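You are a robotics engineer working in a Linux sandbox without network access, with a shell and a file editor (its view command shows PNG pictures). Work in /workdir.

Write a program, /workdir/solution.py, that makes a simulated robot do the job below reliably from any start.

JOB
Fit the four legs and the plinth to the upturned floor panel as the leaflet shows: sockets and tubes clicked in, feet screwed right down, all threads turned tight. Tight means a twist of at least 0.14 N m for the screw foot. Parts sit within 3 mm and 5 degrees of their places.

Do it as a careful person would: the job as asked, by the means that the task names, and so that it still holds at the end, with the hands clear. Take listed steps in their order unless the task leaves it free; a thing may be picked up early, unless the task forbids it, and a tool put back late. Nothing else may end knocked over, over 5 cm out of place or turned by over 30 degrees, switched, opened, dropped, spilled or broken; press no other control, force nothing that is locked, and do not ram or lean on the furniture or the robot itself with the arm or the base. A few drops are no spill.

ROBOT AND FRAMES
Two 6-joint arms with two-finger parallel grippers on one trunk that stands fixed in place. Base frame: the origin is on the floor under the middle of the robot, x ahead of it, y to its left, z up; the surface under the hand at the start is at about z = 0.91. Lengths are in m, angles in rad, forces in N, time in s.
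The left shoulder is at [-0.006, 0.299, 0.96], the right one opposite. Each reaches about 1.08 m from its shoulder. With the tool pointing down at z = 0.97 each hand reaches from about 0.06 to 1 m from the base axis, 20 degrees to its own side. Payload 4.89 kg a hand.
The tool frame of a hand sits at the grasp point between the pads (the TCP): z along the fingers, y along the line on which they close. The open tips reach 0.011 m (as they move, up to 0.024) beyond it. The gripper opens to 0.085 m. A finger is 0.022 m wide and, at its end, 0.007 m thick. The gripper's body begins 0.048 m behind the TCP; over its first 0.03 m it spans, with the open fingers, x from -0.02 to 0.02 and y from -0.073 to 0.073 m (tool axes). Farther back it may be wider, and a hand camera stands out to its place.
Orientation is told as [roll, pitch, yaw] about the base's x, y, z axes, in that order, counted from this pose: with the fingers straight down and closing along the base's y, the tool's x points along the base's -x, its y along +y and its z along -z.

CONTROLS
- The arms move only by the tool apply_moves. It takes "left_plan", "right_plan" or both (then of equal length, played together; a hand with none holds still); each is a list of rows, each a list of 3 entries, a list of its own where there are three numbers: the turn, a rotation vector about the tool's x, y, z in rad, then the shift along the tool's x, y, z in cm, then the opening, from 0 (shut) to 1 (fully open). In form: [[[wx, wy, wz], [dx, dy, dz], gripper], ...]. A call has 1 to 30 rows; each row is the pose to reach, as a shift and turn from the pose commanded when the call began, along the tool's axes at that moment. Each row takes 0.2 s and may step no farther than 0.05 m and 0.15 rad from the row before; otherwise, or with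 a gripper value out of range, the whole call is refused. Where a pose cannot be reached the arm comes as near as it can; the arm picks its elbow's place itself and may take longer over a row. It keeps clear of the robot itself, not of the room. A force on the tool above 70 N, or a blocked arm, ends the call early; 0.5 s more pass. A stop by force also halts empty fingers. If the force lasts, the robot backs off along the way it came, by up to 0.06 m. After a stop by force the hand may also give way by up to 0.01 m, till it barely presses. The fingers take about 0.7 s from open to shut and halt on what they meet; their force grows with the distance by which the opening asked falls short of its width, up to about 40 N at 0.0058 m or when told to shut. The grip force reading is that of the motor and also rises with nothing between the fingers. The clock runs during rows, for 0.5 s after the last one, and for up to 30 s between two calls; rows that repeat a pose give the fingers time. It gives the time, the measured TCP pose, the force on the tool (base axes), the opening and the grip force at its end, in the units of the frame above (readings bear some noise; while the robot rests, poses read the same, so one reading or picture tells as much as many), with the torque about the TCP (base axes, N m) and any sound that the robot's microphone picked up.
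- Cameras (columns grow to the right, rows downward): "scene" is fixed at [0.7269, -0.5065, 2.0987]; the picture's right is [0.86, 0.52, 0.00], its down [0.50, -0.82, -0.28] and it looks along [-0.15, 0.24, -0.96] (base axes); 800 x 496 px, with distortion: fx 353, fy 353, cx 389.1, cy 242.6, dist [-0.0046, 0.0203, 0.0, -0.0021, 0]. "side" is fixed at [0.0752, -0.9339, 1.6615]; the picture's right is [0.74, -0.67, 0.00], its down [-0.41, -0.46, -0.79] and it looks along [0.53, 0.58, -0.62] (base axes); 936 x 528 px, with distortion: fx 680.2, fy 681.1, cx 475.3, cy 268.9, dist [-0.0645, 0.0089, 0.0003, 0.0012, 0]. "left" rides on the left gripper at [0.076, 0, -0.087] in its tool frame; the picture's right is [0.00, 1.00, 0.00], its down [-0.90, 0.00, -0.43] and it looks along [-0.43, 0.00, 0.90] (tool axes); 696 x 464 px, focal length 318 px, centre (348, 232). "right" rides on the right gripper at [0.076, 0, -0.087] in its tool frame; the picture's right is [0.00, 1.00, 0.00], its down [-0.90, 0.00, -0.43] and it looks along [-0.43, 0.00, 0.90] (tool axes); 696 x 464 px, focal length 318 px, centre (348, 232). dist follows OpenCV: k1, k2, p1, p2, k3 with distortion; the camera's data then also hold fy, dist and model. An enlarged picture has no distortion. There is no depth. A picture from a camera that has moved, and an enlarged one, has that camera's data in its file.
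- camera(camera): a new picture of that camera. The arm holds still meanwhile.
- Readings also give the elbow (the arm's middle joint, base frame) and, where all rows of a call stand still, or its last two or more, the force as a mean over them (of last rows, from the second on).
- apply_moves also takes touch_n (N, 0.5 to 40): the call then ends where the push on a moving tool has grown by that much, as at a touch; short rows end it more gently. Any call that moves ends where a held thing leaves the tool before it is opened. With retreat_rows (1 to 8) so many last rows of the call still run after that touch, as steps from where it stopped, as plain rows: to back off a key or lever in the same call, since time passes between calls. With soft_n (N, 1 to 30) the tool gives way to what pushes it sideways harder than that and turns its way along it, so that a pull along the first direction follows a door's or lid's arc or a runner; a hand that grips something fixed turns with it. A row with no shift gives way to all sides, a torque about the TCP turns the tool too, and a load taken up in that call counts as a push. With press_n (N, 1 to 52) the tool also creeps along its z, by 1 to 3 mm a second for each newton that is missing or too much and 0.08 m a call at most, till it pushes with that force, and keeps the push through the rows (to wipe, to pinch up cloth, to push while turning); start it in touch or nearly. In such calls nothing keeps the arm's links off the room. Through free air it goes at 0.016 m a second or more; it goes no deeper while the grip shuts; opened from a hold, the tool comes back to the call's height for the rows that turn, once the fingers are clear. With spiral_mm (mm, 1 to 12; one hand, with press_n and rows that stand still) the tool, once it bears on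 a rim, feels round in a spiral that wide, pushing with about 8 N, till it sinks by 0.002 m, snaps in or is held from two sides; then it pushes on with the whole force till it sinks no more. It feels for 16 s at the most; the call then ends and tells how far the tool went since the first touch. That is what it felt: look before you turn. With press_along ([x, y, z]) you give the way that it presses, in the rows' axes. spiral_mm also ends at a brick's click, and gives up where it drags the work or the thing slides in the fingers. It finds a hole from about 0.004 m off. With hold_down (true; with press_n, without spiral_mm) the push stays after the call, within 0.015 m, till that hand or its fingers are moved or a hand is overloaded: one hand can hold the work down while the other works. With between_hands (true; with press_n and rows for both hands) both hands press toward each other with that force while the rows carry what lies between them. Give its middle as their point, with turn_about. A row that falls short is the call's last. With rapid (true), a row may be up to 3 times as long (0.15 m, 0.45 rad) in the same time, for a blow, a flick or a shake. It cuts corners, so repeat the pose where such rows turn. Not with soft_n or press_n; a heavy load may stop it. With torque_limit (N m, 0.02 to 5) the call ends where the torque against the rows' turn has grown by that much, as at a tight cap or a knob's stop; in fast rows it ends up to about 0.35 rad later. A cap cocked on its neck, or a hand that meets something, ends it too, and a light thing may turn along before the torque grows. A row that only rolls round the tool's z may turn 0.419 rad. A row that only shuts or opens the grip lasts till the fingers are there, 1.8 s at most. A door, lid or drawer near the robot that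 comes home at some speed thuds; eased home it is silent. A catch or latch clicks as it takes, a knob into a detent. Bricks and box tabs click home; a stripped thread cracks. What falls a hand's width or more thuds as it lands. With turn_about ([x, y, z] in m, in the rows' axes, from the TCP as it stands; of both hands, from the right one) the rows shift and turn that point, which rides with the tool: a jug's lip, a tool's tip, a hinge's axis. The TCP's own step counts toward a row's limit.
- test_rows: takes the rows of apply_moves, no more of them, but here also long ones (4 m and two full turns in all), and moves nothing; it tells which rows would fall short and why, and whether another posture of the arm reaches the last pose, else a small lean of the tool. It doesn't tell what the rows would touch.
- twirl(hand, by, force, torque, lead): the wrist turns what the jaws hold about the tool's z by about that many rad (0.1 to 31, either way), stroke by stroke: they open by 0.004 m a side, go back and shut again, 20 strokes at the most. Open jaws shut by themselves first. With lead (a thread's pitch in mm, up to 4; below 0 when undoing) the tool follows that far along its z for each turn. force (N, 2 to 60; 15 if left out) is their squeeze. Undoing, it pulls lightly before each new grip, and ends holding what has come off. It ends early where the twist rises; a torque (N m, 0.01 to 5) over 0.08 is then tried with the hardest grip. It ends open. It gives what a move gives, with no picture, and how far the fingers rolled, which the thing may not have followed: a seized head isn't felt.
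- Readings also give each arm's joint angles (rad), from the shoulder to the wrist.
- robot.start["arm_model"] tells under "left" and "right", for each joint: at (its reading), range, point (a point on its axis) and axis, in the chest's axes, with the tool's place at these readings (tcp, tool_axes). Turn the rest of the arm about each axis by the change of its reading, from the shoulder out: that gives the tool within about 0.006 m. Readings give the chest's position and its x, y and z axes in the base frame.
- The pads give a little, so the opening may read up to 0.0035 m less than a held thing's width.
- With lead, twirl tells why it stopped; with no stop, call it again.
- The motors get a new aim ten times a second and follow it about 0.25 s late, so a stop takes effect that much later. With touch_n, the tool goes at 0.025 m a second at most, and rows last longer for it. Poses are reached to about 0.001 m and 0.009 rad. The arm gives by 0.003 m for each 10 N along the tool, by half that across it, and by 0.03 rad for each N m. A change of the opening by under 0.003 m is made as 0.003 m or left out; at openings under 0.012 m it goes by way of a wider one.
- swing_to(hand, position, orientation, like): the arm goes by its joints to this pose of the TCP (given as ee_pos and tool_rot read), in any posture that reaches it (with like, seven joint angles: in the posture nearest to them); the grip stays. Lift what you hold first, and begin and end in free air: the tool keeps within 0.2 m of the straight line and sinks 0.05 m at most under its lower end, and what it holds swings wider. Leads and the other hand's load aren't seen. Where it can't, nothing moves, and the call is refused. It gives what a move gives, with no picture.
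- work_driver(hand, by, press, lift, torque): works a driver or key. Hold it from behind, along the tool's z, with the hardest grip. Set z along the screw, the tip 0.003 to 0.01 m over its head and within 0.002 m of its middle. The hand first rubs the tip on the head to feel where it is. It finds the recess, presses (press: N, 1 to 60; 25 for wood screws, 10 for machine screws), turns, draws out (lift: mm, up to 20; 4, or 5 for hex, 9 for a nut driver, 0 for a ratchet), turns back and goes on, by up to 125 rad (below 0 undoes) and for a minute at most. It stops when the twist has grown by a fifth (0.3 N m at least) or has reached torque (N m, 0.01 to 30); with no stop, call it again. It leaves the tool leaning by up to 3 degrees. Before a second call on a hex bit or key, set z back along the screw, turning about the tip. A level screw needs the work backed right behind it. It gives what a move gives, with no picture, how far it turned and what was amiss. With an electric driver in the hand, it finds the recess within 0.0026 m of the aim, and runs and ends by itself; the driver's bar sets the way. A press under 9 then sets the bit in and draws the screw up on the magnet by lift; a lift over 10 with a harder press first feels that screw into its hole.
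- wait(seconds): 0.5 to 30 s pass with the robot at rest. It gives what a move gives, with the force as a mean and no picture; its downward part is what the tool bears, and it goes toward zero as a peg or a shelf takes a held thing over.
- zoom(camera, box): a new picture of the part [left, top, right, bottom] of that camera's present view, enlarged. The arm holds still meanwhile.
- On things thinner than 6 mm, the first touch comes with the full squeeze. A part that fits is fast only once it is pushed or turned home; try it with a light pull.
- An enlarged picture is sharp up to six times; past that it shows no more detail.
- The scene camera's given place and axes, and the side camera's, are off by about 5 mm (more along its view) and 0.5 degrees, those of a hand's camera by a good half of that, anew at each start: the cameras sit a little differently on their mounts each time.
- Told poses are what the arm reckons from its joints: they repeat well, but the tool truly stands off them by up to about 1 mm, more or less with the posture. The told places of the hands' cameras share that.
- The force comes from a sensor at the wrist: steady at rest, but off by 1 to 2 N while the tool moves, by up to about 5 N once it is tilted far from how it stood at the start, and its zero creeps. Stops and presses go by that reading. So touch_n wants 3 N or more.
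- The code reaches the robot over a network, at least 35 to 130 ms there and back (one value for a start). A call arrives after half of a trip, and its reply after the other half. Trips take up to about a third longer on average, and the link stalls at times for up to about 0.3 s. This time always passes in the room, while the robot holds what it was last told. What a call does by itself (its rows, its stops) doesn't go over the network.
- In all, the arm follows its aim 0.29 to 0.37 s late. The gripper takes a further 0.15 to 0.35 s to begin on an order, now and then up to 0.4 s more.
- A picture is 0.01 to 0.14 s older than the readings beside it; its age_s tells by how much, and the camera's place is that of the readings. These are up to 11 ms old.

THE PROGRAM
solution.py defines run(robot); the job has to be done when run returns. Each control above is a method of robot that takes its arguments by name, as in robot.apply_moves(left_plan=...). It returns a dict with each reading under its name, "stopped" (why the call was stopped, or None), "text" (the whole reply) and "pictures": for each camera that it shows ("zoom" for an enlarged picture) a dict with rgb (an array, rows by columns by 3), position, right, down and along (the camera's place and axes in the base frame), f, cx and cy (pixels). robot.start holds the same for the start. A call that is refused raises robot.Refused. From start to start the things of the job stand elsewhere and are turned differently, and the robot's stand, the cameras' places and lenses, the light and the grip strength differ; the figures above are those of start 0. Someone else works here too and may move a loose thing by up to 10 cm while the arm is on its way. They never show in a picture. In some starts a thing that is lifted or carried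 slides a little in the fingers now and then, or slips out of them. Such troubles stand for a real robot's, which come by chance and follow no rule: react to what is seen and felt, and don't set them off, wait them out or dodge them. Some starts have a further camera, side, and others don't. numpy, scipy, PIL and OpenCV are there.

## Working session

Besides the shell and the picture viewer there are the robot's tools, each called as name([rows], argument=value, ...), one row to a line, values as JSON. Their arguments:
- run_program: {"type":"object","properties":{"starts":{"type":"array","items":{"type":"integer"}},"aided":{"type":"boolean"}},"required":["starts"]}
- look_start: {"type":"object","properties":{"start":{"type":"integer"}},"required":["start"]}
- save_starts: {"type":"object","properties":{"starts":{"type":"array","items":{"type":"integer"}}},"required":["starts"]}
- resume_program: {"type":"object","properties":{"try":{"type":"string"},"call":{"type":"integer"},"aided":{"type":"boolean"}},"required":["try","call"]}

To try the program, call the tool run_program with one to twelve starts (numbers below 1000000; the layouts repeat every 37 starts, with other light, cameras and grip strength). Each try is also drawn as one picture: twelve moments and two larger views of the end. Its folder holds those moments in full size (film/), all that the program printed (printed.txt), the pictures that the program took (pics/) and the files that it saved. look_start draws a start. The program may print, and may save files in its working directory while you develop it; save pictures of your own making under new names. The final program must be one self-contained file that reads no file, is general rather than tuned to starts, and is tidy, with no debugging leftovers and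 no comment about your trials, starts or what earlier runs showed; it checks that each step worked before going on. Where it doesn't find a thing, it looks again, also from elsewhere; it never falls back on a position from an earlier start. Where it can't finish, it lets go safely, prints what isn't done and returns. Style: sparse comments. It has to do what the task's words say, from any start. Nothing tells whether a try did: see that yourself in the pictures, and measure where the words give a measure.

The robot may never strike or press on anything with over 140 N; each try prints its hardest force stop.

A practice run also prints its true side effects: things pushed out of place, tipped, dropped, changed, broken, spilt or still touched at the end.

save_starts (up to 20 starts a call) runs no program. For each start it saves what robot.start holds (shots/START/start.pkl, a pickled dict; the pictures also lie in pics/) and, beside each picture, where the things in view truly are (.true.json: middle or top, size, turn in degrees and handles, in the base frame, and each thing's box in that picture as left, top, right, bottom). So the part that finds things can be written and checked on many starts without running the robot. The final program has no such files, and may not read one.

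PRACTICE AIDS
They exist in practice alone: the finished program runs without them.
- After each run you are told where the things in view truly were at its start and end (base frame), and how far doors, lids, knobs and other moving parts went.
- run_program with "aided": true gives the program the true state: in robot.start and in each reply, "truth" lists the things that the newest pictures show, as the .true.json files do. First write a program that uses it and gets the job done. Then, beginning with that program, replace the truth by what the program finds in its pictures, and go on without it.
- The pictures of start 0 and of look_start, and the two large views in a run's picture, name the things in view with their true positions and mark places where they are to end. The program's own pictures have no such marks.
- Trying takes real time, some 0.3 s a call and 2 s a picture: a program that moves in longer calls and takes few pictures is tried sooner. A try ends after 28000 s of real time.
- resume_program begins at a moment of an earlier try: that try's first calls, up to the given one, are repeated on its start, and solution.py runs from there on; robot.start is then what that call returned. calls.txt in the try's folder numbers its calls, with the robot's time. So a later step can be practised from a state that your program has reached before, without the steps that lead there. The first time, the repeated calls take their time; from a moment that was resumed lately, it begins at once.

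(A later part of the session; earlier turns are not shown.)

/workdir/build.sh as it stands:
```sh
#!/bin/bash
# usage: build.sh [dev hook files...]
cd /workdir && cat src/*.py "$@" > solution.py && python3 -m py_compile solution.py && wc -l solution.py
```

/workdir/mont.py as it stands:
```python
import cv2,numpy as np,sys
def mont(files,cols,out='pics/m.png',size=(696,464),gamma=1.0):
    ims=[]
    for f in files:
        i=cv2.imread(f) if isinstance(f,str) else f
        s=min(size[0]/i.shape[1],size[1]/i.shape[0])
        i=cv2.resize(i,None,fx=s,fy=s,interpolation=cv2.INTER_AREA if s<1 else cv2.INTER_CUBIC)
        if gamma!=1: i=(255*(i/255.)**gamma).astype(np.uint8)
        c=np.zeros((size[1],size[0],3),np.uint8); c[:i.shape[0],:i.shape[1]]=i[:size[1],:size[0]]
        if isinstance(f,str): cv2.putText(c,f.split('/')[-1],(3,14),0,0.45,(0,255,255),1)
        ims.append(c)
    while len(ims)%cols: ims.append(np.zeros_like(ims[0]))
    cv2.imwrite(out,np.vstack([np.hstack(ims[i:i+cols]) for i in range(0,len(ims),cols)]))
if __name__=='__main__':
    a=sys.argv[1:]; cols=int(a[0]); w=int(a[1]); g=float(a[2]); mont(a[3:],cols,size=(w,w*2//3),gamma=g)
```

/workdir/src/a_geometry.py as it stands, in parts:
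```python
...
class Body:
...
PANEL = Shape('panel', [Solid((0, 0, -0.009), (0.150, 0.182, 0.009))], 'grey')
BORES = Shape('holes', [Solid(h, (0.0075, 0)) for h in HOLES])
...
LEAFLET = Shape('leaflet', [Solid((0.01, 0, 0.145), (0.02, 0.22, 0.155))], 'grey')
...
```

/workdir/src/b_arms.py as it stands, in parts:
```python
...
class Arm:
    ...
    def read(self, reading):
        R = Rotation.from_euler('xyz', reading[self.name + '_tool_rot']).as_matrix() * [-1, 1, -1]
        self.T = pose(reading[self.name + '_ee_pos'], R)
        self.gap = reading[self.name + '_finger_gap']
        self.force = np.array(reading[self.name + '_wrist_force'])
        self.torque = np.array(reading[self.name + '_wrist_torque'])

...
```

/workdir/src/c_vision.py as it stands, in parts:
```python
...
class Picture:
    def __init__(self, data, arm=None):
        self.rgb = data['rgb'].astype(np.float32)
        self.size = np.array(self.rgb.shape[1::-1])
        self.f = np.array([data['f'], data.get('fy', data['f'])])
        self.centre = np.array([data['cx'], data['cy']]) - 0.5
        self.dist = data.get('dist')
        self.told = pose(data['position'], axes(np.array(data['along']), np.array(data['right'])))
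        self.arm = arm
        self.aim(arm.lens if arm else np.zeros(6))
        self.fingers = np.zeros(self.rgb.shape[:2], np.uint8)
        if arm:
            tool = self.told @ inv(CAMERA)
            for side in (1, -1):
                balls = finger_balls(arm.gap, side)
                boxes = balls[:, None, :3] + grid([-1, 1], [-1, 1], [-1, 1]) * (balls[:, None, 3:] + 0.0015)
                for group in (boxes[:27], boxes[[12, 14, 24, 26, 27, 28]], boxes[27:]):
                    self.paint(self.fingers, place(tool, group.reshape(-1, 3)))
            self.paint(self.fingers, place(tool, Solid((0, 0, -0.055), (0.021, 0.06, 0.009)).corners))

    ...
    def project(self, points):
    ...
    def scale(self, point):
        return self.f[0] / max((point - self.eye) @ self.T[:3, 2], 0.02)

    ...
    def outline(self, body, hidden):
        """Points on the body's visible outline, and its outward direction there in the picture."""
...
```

run_program(starts=[0,1,29,3], aided=true)

```text
start 0: the program ran to its end; ended at 73 s after 46 calls; force stops 0; side effects: none; picture: runs/015_start0/film.png
truly, at the start (base frame, m): unit floor panel middle [0.574, -0.046, 0.928], turned -90.0 degrees; plinth board middle [0.852, -0.024, 0.991], turned -83.0 degrees; leg socket middle [0.483, 0.204, 0.947], turned -89.0 degrees; leg socket middle [0.422, 0.283, 0.94], turned -174.0 degrees; leg socket middle [0.42, -0.301, 0.938], turned -134.0 degrees; leg socket middle [0.442, -0.398, 0.941], turned -26.0 degrees; leg tube middle [0.569, 0.225, 0.935], turned 151.0 degrees; leg tube middle [0.639, 0.259, 0.935], turned 155.0 degrees; leg tube middle [0.572, -0.301, 0.935], turned -167.0 degrees; leg tube middle [0.555, -0.418, 0.935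], turned -170.0 degrees; screw foot middle [0.513, 0.356, 0.935], turned -39.0 degrees; screw foot middle [0.743, 0.335, 0.944], turned 172.0 degrees; screw foot middle [0.656, -0.305, 0.944], turned 72.0 degrees; screw foot middle [0.66, -0.431, 0.944], turned 165.0 degrees; leg parts board middle [0.583, -0.055, 0.925], turned -89.0 degrees
truly, at the end (base frame, m): unit floor panel middle [0.574, -0.046, 0.928], turned -90.0 degrees; plinth board middle [0.852, -0.024, 0.991], turned -83.0 degrees; leg socket middle [0.483, 0.204, 0.947], turned -89.0 degrees; leg socket middle [0.422, 0.283, 0.94], turned -174.0 degrees; leg socket middle [0.42, -0.301, 0.938], turned -134.0 degrees; leg socket middle [0.442, -0.398, 0.941], turned -26.0 degrees; leg tube middle [0.569, 0.225, 0.935], turned 151.0 degrees; leg tube middle [0.639, 0.259, 0.935], turned 155.0 degrees; leg tube middle [0.572, -0.301, 0.935], turned -167.0 degrees; leg tube middle [0.555, -0.418, 0.935], turned -170.0 degrees; screw foot middle [0.513, 0.356, 0.935], turned -39.0 degrees; screw foot middle [0.743, 0.335, 0.944], turned 172.0 degrees; screw foot middle [0.656, -0.305, 0.944], turned 72.0 degrees; screw foot middle [0.66, -0.431, 0.944], turned 165.0 degrees; plinth stand middle [0.865, -0.022, 0.929], turned -83.0 degrees; leg parts board middle [0.583, -0.055, 0.925], turned -89.0 degrees
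panel [ 0.5737 -0.0456  0.937 ] 0.34 [[0.9, -1.5, 0.1, -0.8, -1.8, 3.4], [2.4, -1.3, -4.5, 1.7, 7.7, -1.4]] cpu 1.680028054

start 1: the program ran to its end; ended at 75 s after 46 calls; force stops 0; side effects: none; picture: runs/015_start1/film.png
truly, at the start (base frame, m): unit floor panel middle [0.639, 0.0, 0.928], turned -90.0 degrees; plinth board middle [0.904, 0.055, 0.991], turned -94.0 degrees; leg socket middle [0.541, 0.26, 0.947], turned -90.0 degrees; leg socket middle [0.566, 0.421, 0.932], turned 56.0 degrees; leg socket middle [0.499, -0.302, 0.941], turned -36.0 degrees; leg socket middle [0.501, -0.423, 0.932], turned -172.0 degrees; leg tube middle [0.612, 0.318, 0.935], turned -56.0 degrees; leg tube middle [0.734, 0.432, 0.926], turned 89.0 degrees; leg tube middle [0.623, -0.286, 0.935], turned -45.0 degrees; leg tube middle [0.693, -0.329, 0.935], turned -44.0 degrees; screw foot middle [0.686, 0.288, 0.944], turned 139.0 degrees; screw foot middle [0.83, 0.332, 0.933], turned 91.0 degrees; screw foot middle [0.712, -0.263, 0.944], turned 104.0 degrees; screw foot middle [0.825, -0.309, 0.933], turned -118.0 degrees; leg parts board middle [0.639, 0.0, 0.925], turned -90.0 degrees
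truly, at the end (base frame, m): unit floor panel middle [0.639, 0.0, 0.928], turned -90.0 degrees; plinth board middle [0.904, 0.055, 0.991], turned -94.0 degrees; leg socket middle [0.541, 0.26, 0.947], turned -90.0 degrees; leg socket middle [0.566, 0.421, 0.932], turned 56.0 degrees; leg socket middle [0.499, -0.302, 0.941], turned -36.0 degrees; leg socket middle [0.501, -0.423, 0.932], turned -172.0 degrees; leg tube middle [0.612, 0.318, 0.935], turned -56.0 degrees; leg tube middle [0.734, 0.432, 0.926], turned 89.0 degrees; leg tube middle [0.623, -0.286, 0.935], turned -45.0 degrees; leg tube middle [0.693, -0.329, 0.935], turned -44.0 degrees; screw foot middle [0.686, 0.288, 0.944], turned 139.0 degrees; screw foot middle [0.83, 0.332, 0.933], turned 91.0 degrees; screw foot middle [0.712, -0.263, 0.944], turned 104.0 degrees; screw foot middle [0.825, -0.309, 0.933], turned -118.0 degrees; plinth stand middle [0.918, 0.054, 0.929], turned -94.0 degrees; leg parts board middle [0.639, 0.0, 0.925], turned -90.0 degrees
panel [6.392e-01 2.000e-04 9.370e-01] -0.08 [[-3.7, -3.4, -4.3, 0.9, -2.6, -1.3], [0.7, -0.2, -2.6, 2.9, -0.1, -0.2]] cpu 1.791725634

start 29: the program ran to its end; ended at 69 s after 46 calls; force stops 0; side effects: none; picture: runs/015_start29/film.png
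truly, at the start (base frame, m): unit floor panel middle [0.63, 0.014, 0.928], turned 179.0 degrees; plinth board middle [0.893, 0.068, 0.991], turned -95.0 degrees; leg socket middle [0.541, 0.26, 0.947], turned -90.0 degrees; leg socket middle [0.479, 0.409, 0.931], turned -100.0 degrees; leg socket middle [0.541, -0.26, 0.947], turned -90.0 degrees; leg socket middle [0.487, -0.364, 0.94], turned 3.0 degrees; leg tube middle [0.63, 0.236, 0.935], turned 162.0 degrees; leg tube middle [0.61, 0.41, 0.933], turned 90.0 degrees; leg tube middle [0.657, -0.232, 0.935], turned -179.0 degrees; leg tube middle [0.601, -0.276, 0.976], turned -3.0 degrees; screw foot middle [0.713, 0.263, 0.944], turned 23.0 degrees; screw foot middle [0.776, 0.424, 0.929], turned -29.0 degrees; screw foot middle [0.827, -0.251, 0.935], turned -77.0 degrees; screw foot middle [0.722, -0.359, 0.945], turned 99.0 degrees; leg parts board middle [0.639, 0.0, 0.925], turned -90.0 degrees
truly, at the end (base frame, m): unit floor panel middle [0.63, 0.014, 0.928], turned 179.0 degrees; plinth board middle [0.893, 0.068, 0.991], turned -95.0 degrees; leg socket middle [0.541, 0.26, 0.947], turned -90.0 degrees; leg socket middle [0.479, 0.409, 0.931], turned -100.0 degrees; leg socket middle [0.541, -0.26, 0.947], turned -90.0 degrees; leg socket middle [0.487, -0.364, 0.94], turned 3.0 degrees; leg tube middle [0.63, 0.236, 0.935], turned 162.0 degrees; leg tube middle [0.61, 0.41, 0.933], turned 90.0 degrees; leg tube middle [0.657, -0.232, 0.935], turned -179.0 degrees; leg tube middle [0.601, -0.276, 0.976], turned -3.0 degrees; screw foot middle [0.713, 0.263, 0.944], turned 23.0 degrees; screw foot middle [0.776, 0.424, 0.929], turned -29.0 degrees; screw foot middle [0.827, -0.251, 0.935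], turned -77.0 degrees; screw foot middle [0.722, -0.359, 0.945], turned 99.0 degrees; plinth stand middle [0.906, 0.066, 0.929], turned -95.0 degrees; leg parts board middle [0.639, 0.0, 0.925], turned -90.0 degrees
panel [0.6302 0.012  0.937 ] -91.01 [[2.5, -3.8, 6.4, -0.5, 3.2, -1.5], [1.4, -1.5, -3.9, 2.6, -1.1, 1.9]] cpu 1.782203739

start 3: the program ran to its end; ended at 71 s after 46 calls; force stops 0; side effects: none; picture: runs/015_start3/film.png
truly, at the start (base frame, m): unit floor panel middle [0.642, -0.024, 0.928], turned -90.0 degrees; plinth board middle [0.877, 0.099, 0.991], turned 93.0 degrees; leg socket middle [0.483, 0.242, 0.94], turned 92.0 degrees; leg socket middle [0.472, 0.348, 0.938], turned 99.0 degrees; leg socket middle [0.541, -0.26, 0.947], turned -90.0 degrees; leg socket middle [0.486, -0.344, 0.94], turned 26.0 degrees; leg tube middle [0.615, 0.297, 0.935], turned -61.0 degrees; leg tube middle [0.686, 0.338, 0.935], turned -30.0 degrees; leg tube middle [0.705, -0.301, 0.935], turned -58.0 degrees; leg tube middle [0.617, -0.344, 0.935], turned -66.0 degrees; screw foot middle [0.762, 0.26, 0.945], turned -90.0 degrees; screw foot middle [0.82, 0.421, 0.935], turned 91.0 degrees; screw foot middle [0.685, -0.374, 0.944], turned 153.0 degrees; screw foot middle [0.799, -0.39, 0.945], turned -77.0 degrees; leg parts board middle [0.639, 0.0, 0.925], turned -90.0 degrees
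truly, at the end (base frame, m): unit floor panel middle [0.642, -0.024, 0.928], turned -90.0 degrees; plinth board middle [0.877, 0.099, 0.991], turned 93.0 degrees; leg socket middle [0.483, 0.242, 0.94], turned 92.0 degrees; leg socket middle [0.472, 0.348, 0.938], turned 99.0 degrees; leg socket middle [0.541, -0.26, 0.947], turned -90.0 degrees; leg socket middle [0.486, -0.344, 0.94], turned 26.0 degrees; leg tube middle [0.615, 0.297, 0.935], turned -61.0 degrees; leg tube middle [0.686, 0.338, 0.935], turned -30.0 degrees; leg tube middle [0.705, -0.301, 0.935], turned -58.0 degrees; leg tube middle [0.617, -0.344, 0.935], turned -66.0 degrees; screw foot middle [0.762, 0.26, 0.945], turned -90.0 degrees; screw foot middle [0.82, 0.421, 0.935], turned 91.0 degrees; screw foot middle [0.685, -0.374, 0.944], turned 153.0 degrees; screw foot middle [0.799, -0.39, 0.945], turned -77.0 degrees; plinth stand middle [0.898, 0.003, 0.929], turned -88.0 degrees; leg parts board middle [0.639, 0.0, 0.925], turned -90.0 degrees
panel [ 0.6408 -0.0246  0.937 ] -0.18 [[1.8, -1.9, 4.0, -2.4, 3.2, -5.0], [2.6, -0.3, 2.0, -2.4, -2.6, -1.3]] cpu 1.7455751949999998
```

```bash
cd /workdir && ls runs/015_start3/pics | head -50 && python3 mont.py 4 480 0.8 runs/015_start3/pics/*.png
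```

```text
000_left.json
000_left.png
000_right.json
000_right.png
000_scene.json
000_scene.png
000_side.json
000_side.png
003_scene.json
003_scene.png
004_side.json
004_side.png
006_left.json
006_left.png
009_left.json
009_left.png
011_left.json
011_left.png
014_left.json
014_left.png
018_right.json
018_right.png
020_right.json
020_right.png
022_right.json
022_right.png
025_right.json
025_right.png
027_right.json
027_right.png
030_right.json
030_right.png
032_right.json
032_right.png
035_right.json
035_right.png
037_right.json
037_right.png
040_right.json
040_right.png
044_left.json
044_left.png
046_left.json
046_left.png
048_left.json
048_left.png
051_left.json
051_left.png
053_left.json
053_left.png
```

View /workdir/pics/m.png

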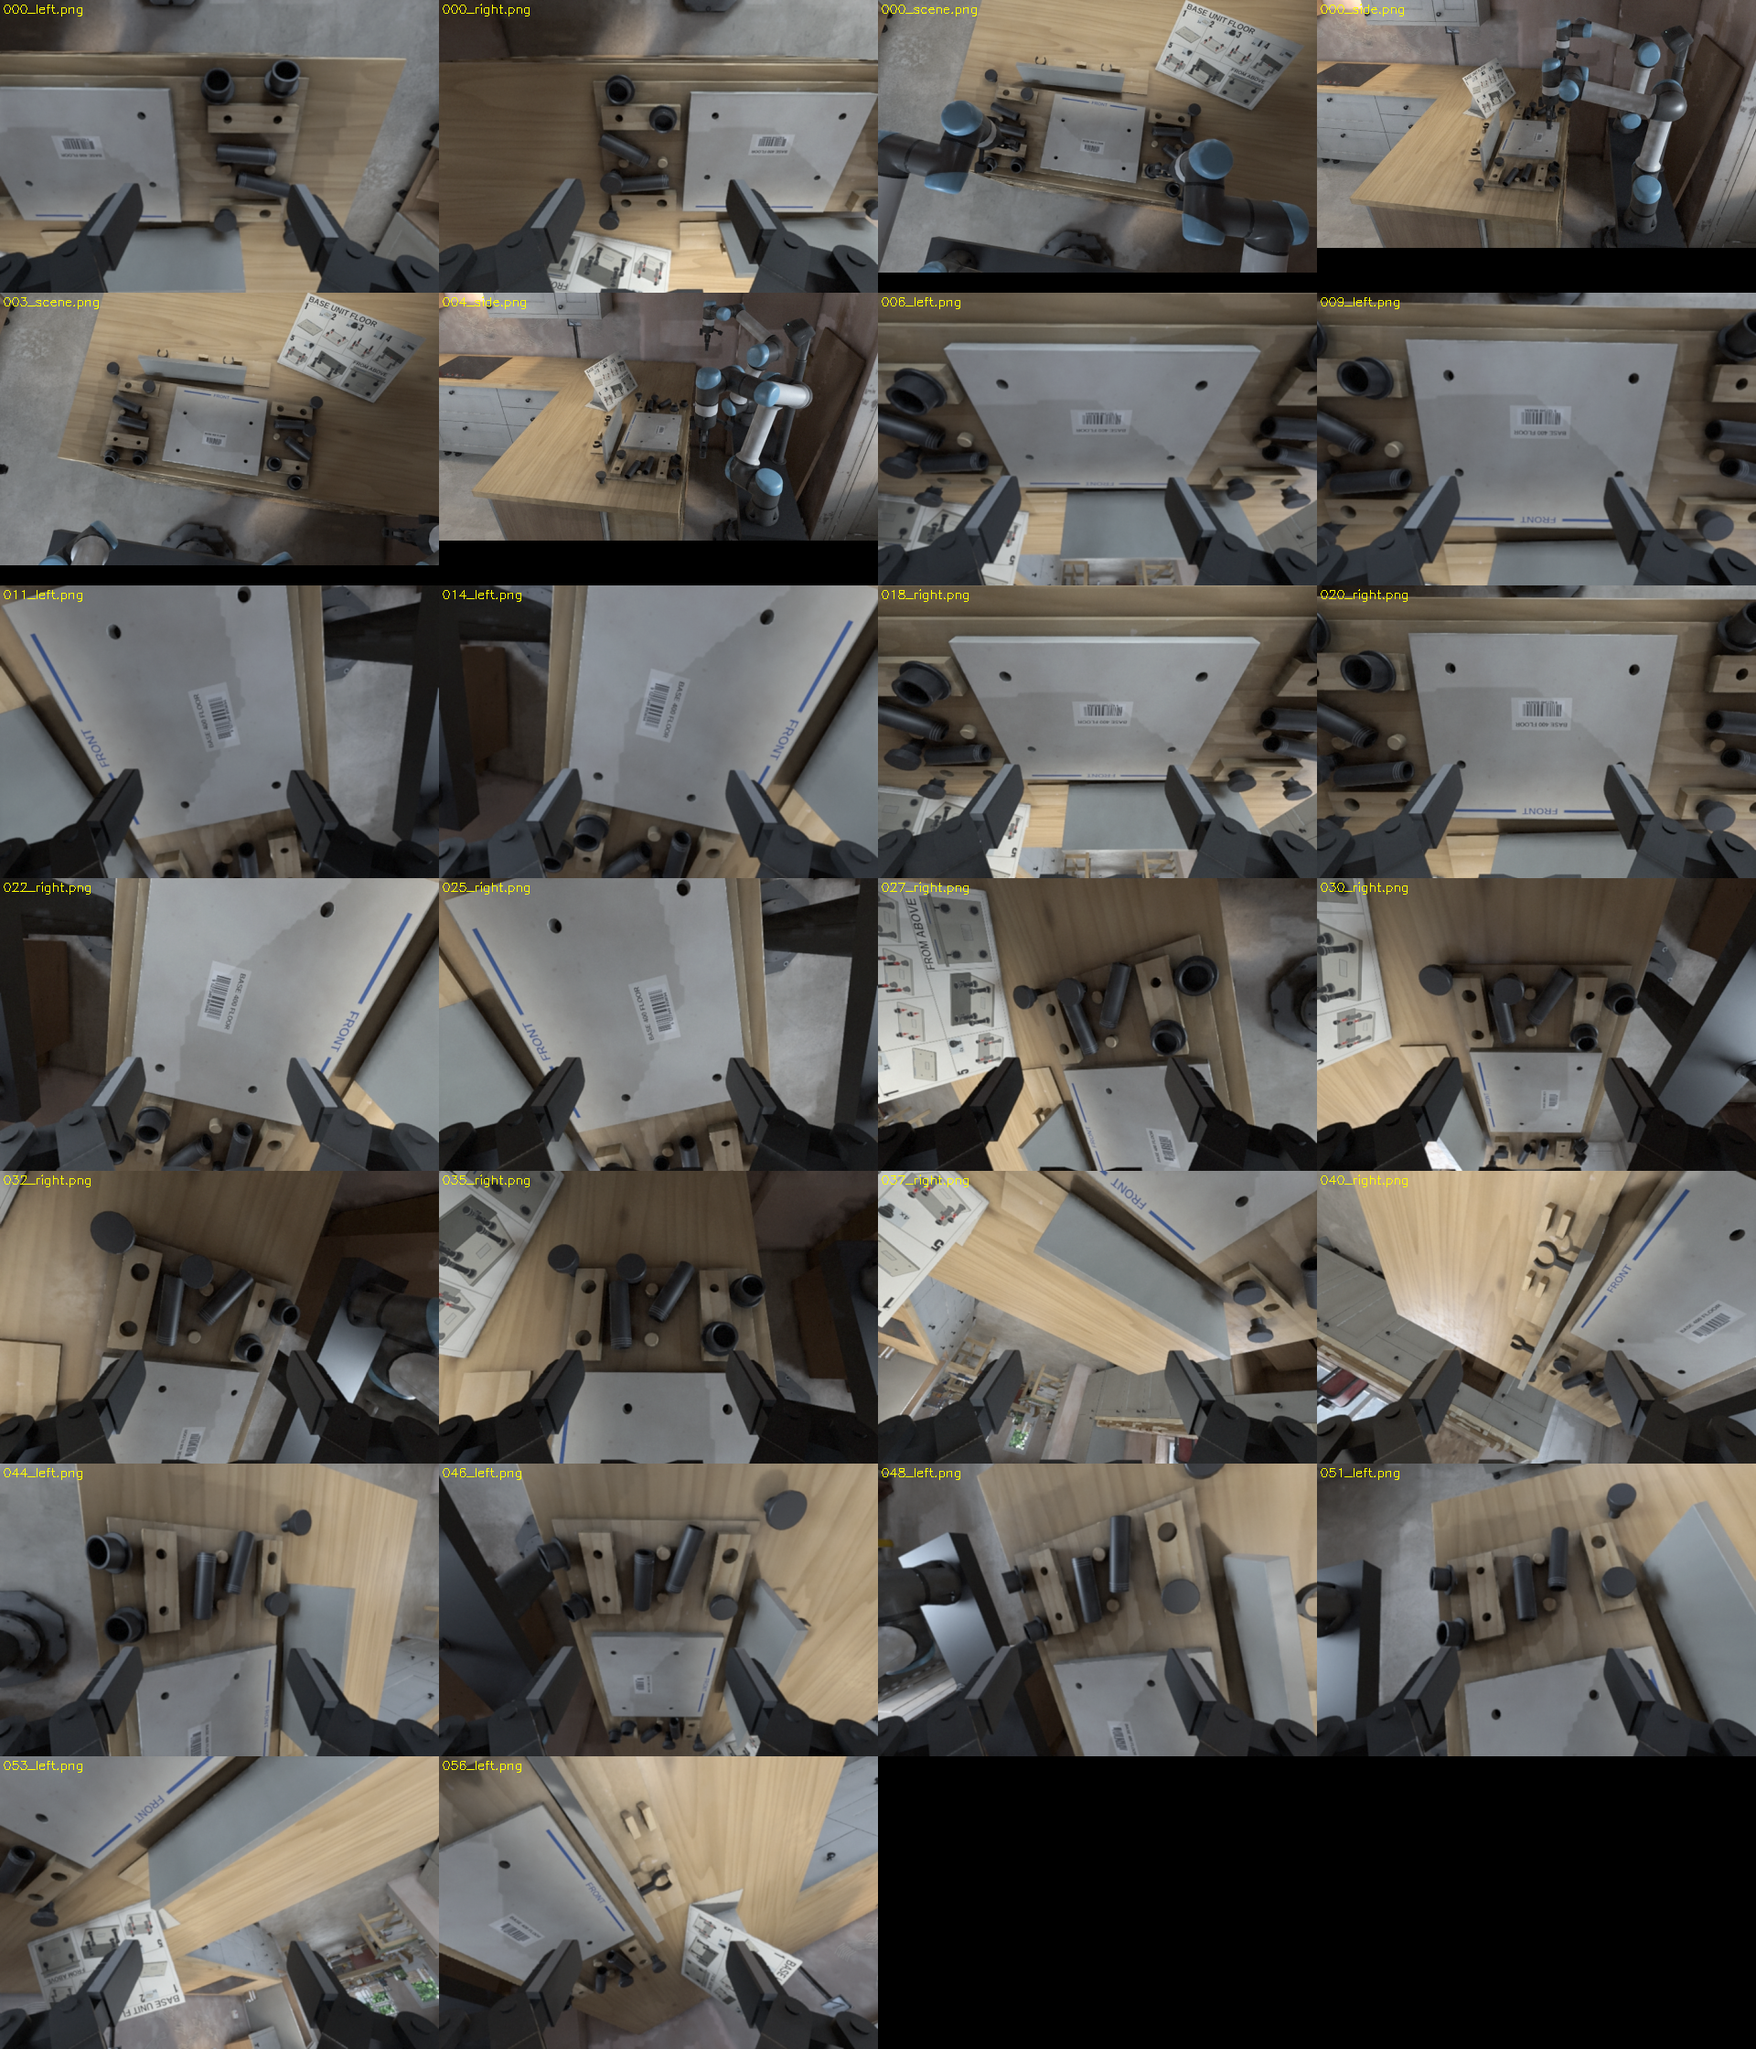

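```bash
cd /workdir && cat > off.py <<'EOF'
# offline helpers: load src, collected data
import glob,pickle,time,numpy as np,cv2
for f in sorted(glob.glob('/workdir/src/*.py')): exec(compile(open(f).read(),f,'exec'),globals())
from mont import mont
class FA:
    def __init__(s,name,lens): s.name=name; s.lens=lens; s.gap=0.085
def load(path):
    d=pickle.load(open(path,'rb')); arms={n:FA(n,l) for n,l in d['lens'].items()}
    pics=[]; th={}
    for e in d['log']:
        a=arms.get(e['cam'])
        if a: a.gap=e['gap']
        p=Picture(e['data'],a); p.tag=e['tag']; p.cam=e['cam']; pics.append(p)
        t=e['truth']
        if t:
            for x in (t['things'] if isinstance(t,dict) else t): th[(x['name'],tuple(x['centre']))]=x
    d['pics']=pics; d['truth']=[th[k] for k in sorted(th)]; d['arms']=arms
    return d
def draw(p,bodies,gamma=0.7,scale=1,col=(0,255,0),im=None):
    if im is None:
        im=(255*(p.rgb[...,::-1]/255)**gamma).astype(np.uint8).copy()
        if scale!=1: im=cv2.resize(im,None,fx=scale,fy=scale,interpolation=cv2.INTER_CUBIC)
    for b in bodies:
        pts,_=p.outline(b,np.zeros_like(p.fingers))
        for u,v in (p.project(pts)+.5)*scale-.5:
            if 0<=u<im.shape[1]-1 and 0<=v<im.shape[0]-1: im[int(round(v)),int(round(u))]=col
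    return im
def crop(p,im,point,half,scale=1):
    u,v=((p.project(point)+.5)*scale).astype(int); h=int(half*p.scale(point)*scale)
    big=cv2.copyMakeBorder(im,2000,2000,2000,2000,0); u,v=np.clip([u,v],-1500,im.shape[1]+1000)
    return big[v-h+2000:v+h+2000,u-h+2000:u+h+2000]
EOF
cat > t_tmp.py <<'EOF'
from off import *
d=load('runs/015_start3/data.pkl')
print(d['truth'][0], len(d['truth']))
ims=[]
for p in [p for p in d['pics'] if p.tag.startswith('side')][:6]:
    im=draw(p,[Body(PANEL,d['panel']),Body(BORES,d['panel']),Body(LEAFLET,d['leaflet'])]); 
    c,_=cv2.findContours(p.fingers,0,1); cv2.drawContours(im,c,-1,(0,0,255),1)
    ims+= [im, cv2.cvtColor(np.clip((p.warmth+0.3)*255,0,255).astype(np.uint8),cv2.COLOR_GRAY2BGR)]
mont(ims,4,size=(500,333))
EOF
python3 t_tmp.py
```

```text
{'name': 'leg leaflet', 'centre': [1.004, -0.457, 1.043], 'size': [0.42, 0.193, 0.265], 'yaw': -106.0, 'tilt': 0, 'foot_top_z': [0.91, 1.175]} 17
```

View /workdir/pics/m.png

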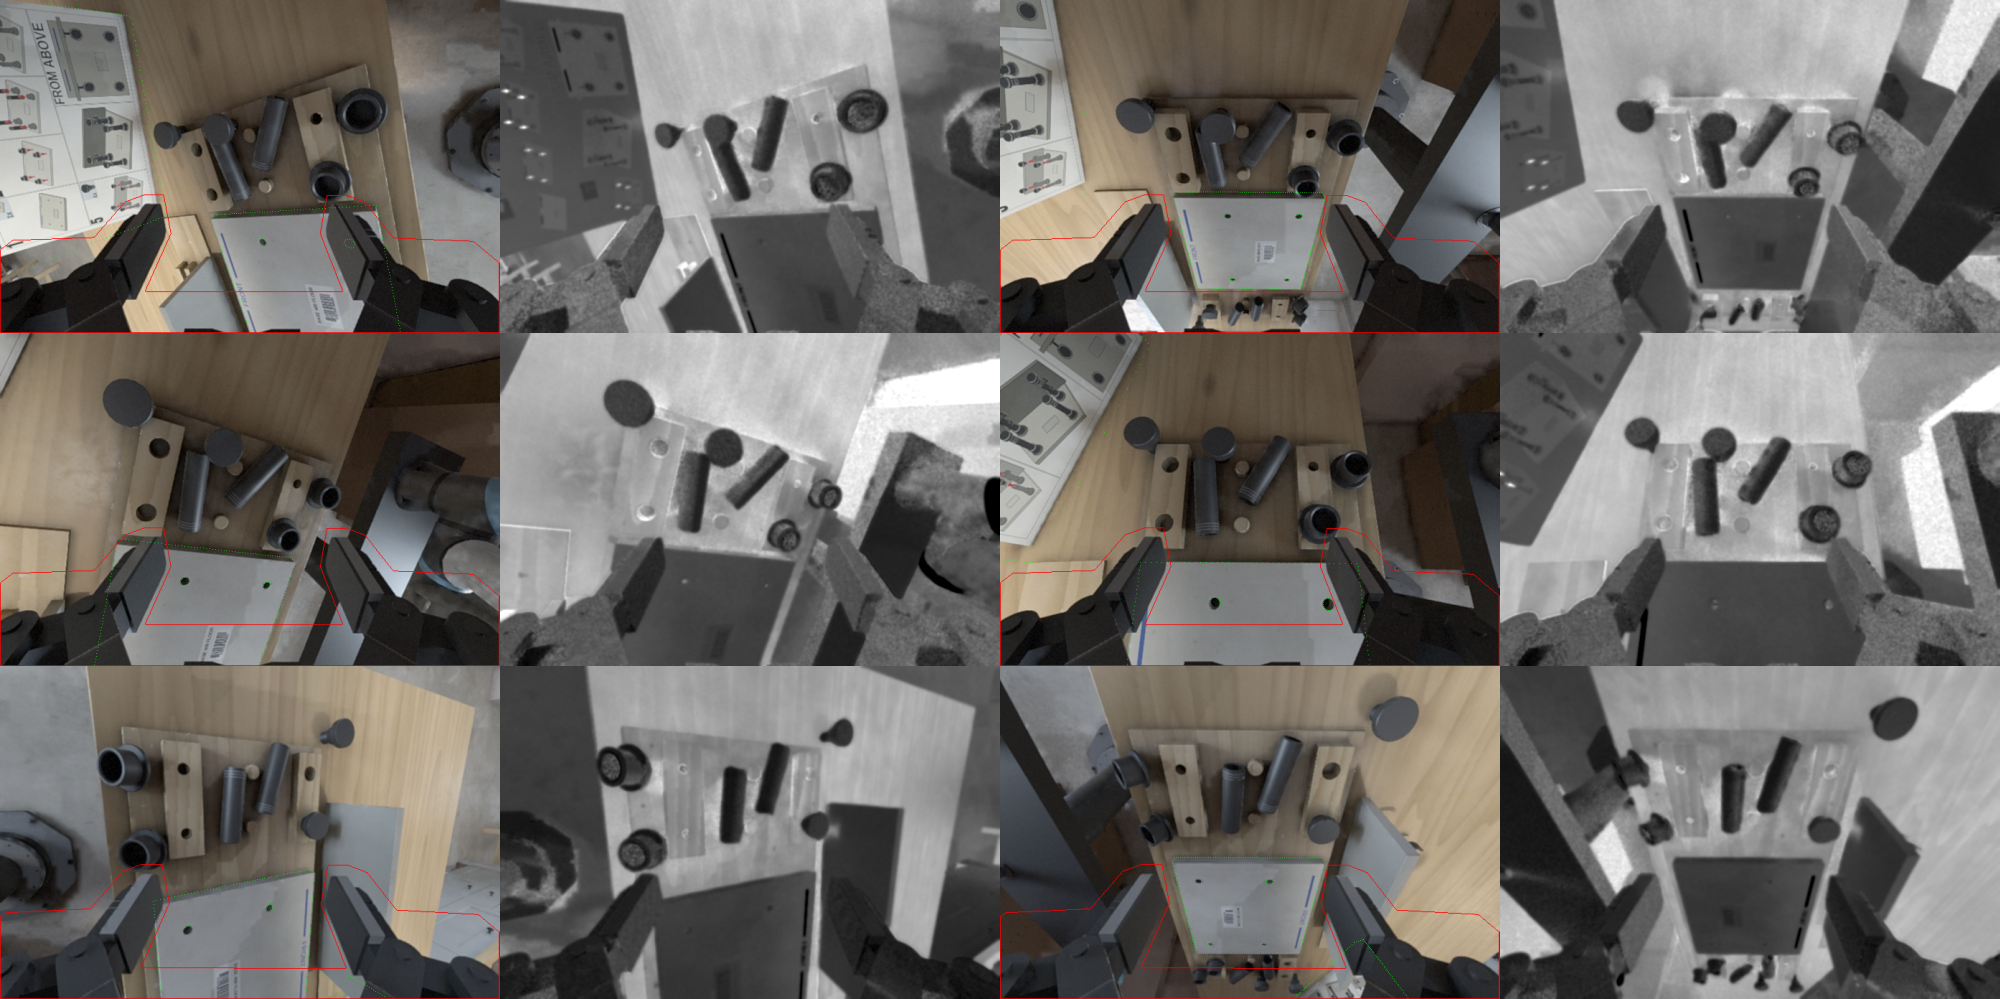

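```bash
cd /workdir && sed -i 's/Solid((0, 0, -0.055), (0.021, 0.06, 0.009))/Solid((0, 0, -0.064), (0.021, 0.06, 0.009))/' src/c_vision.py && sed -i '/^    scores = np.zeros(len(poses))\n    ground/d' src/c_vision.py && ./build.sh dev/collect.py
```

```text
762 solution.py
```

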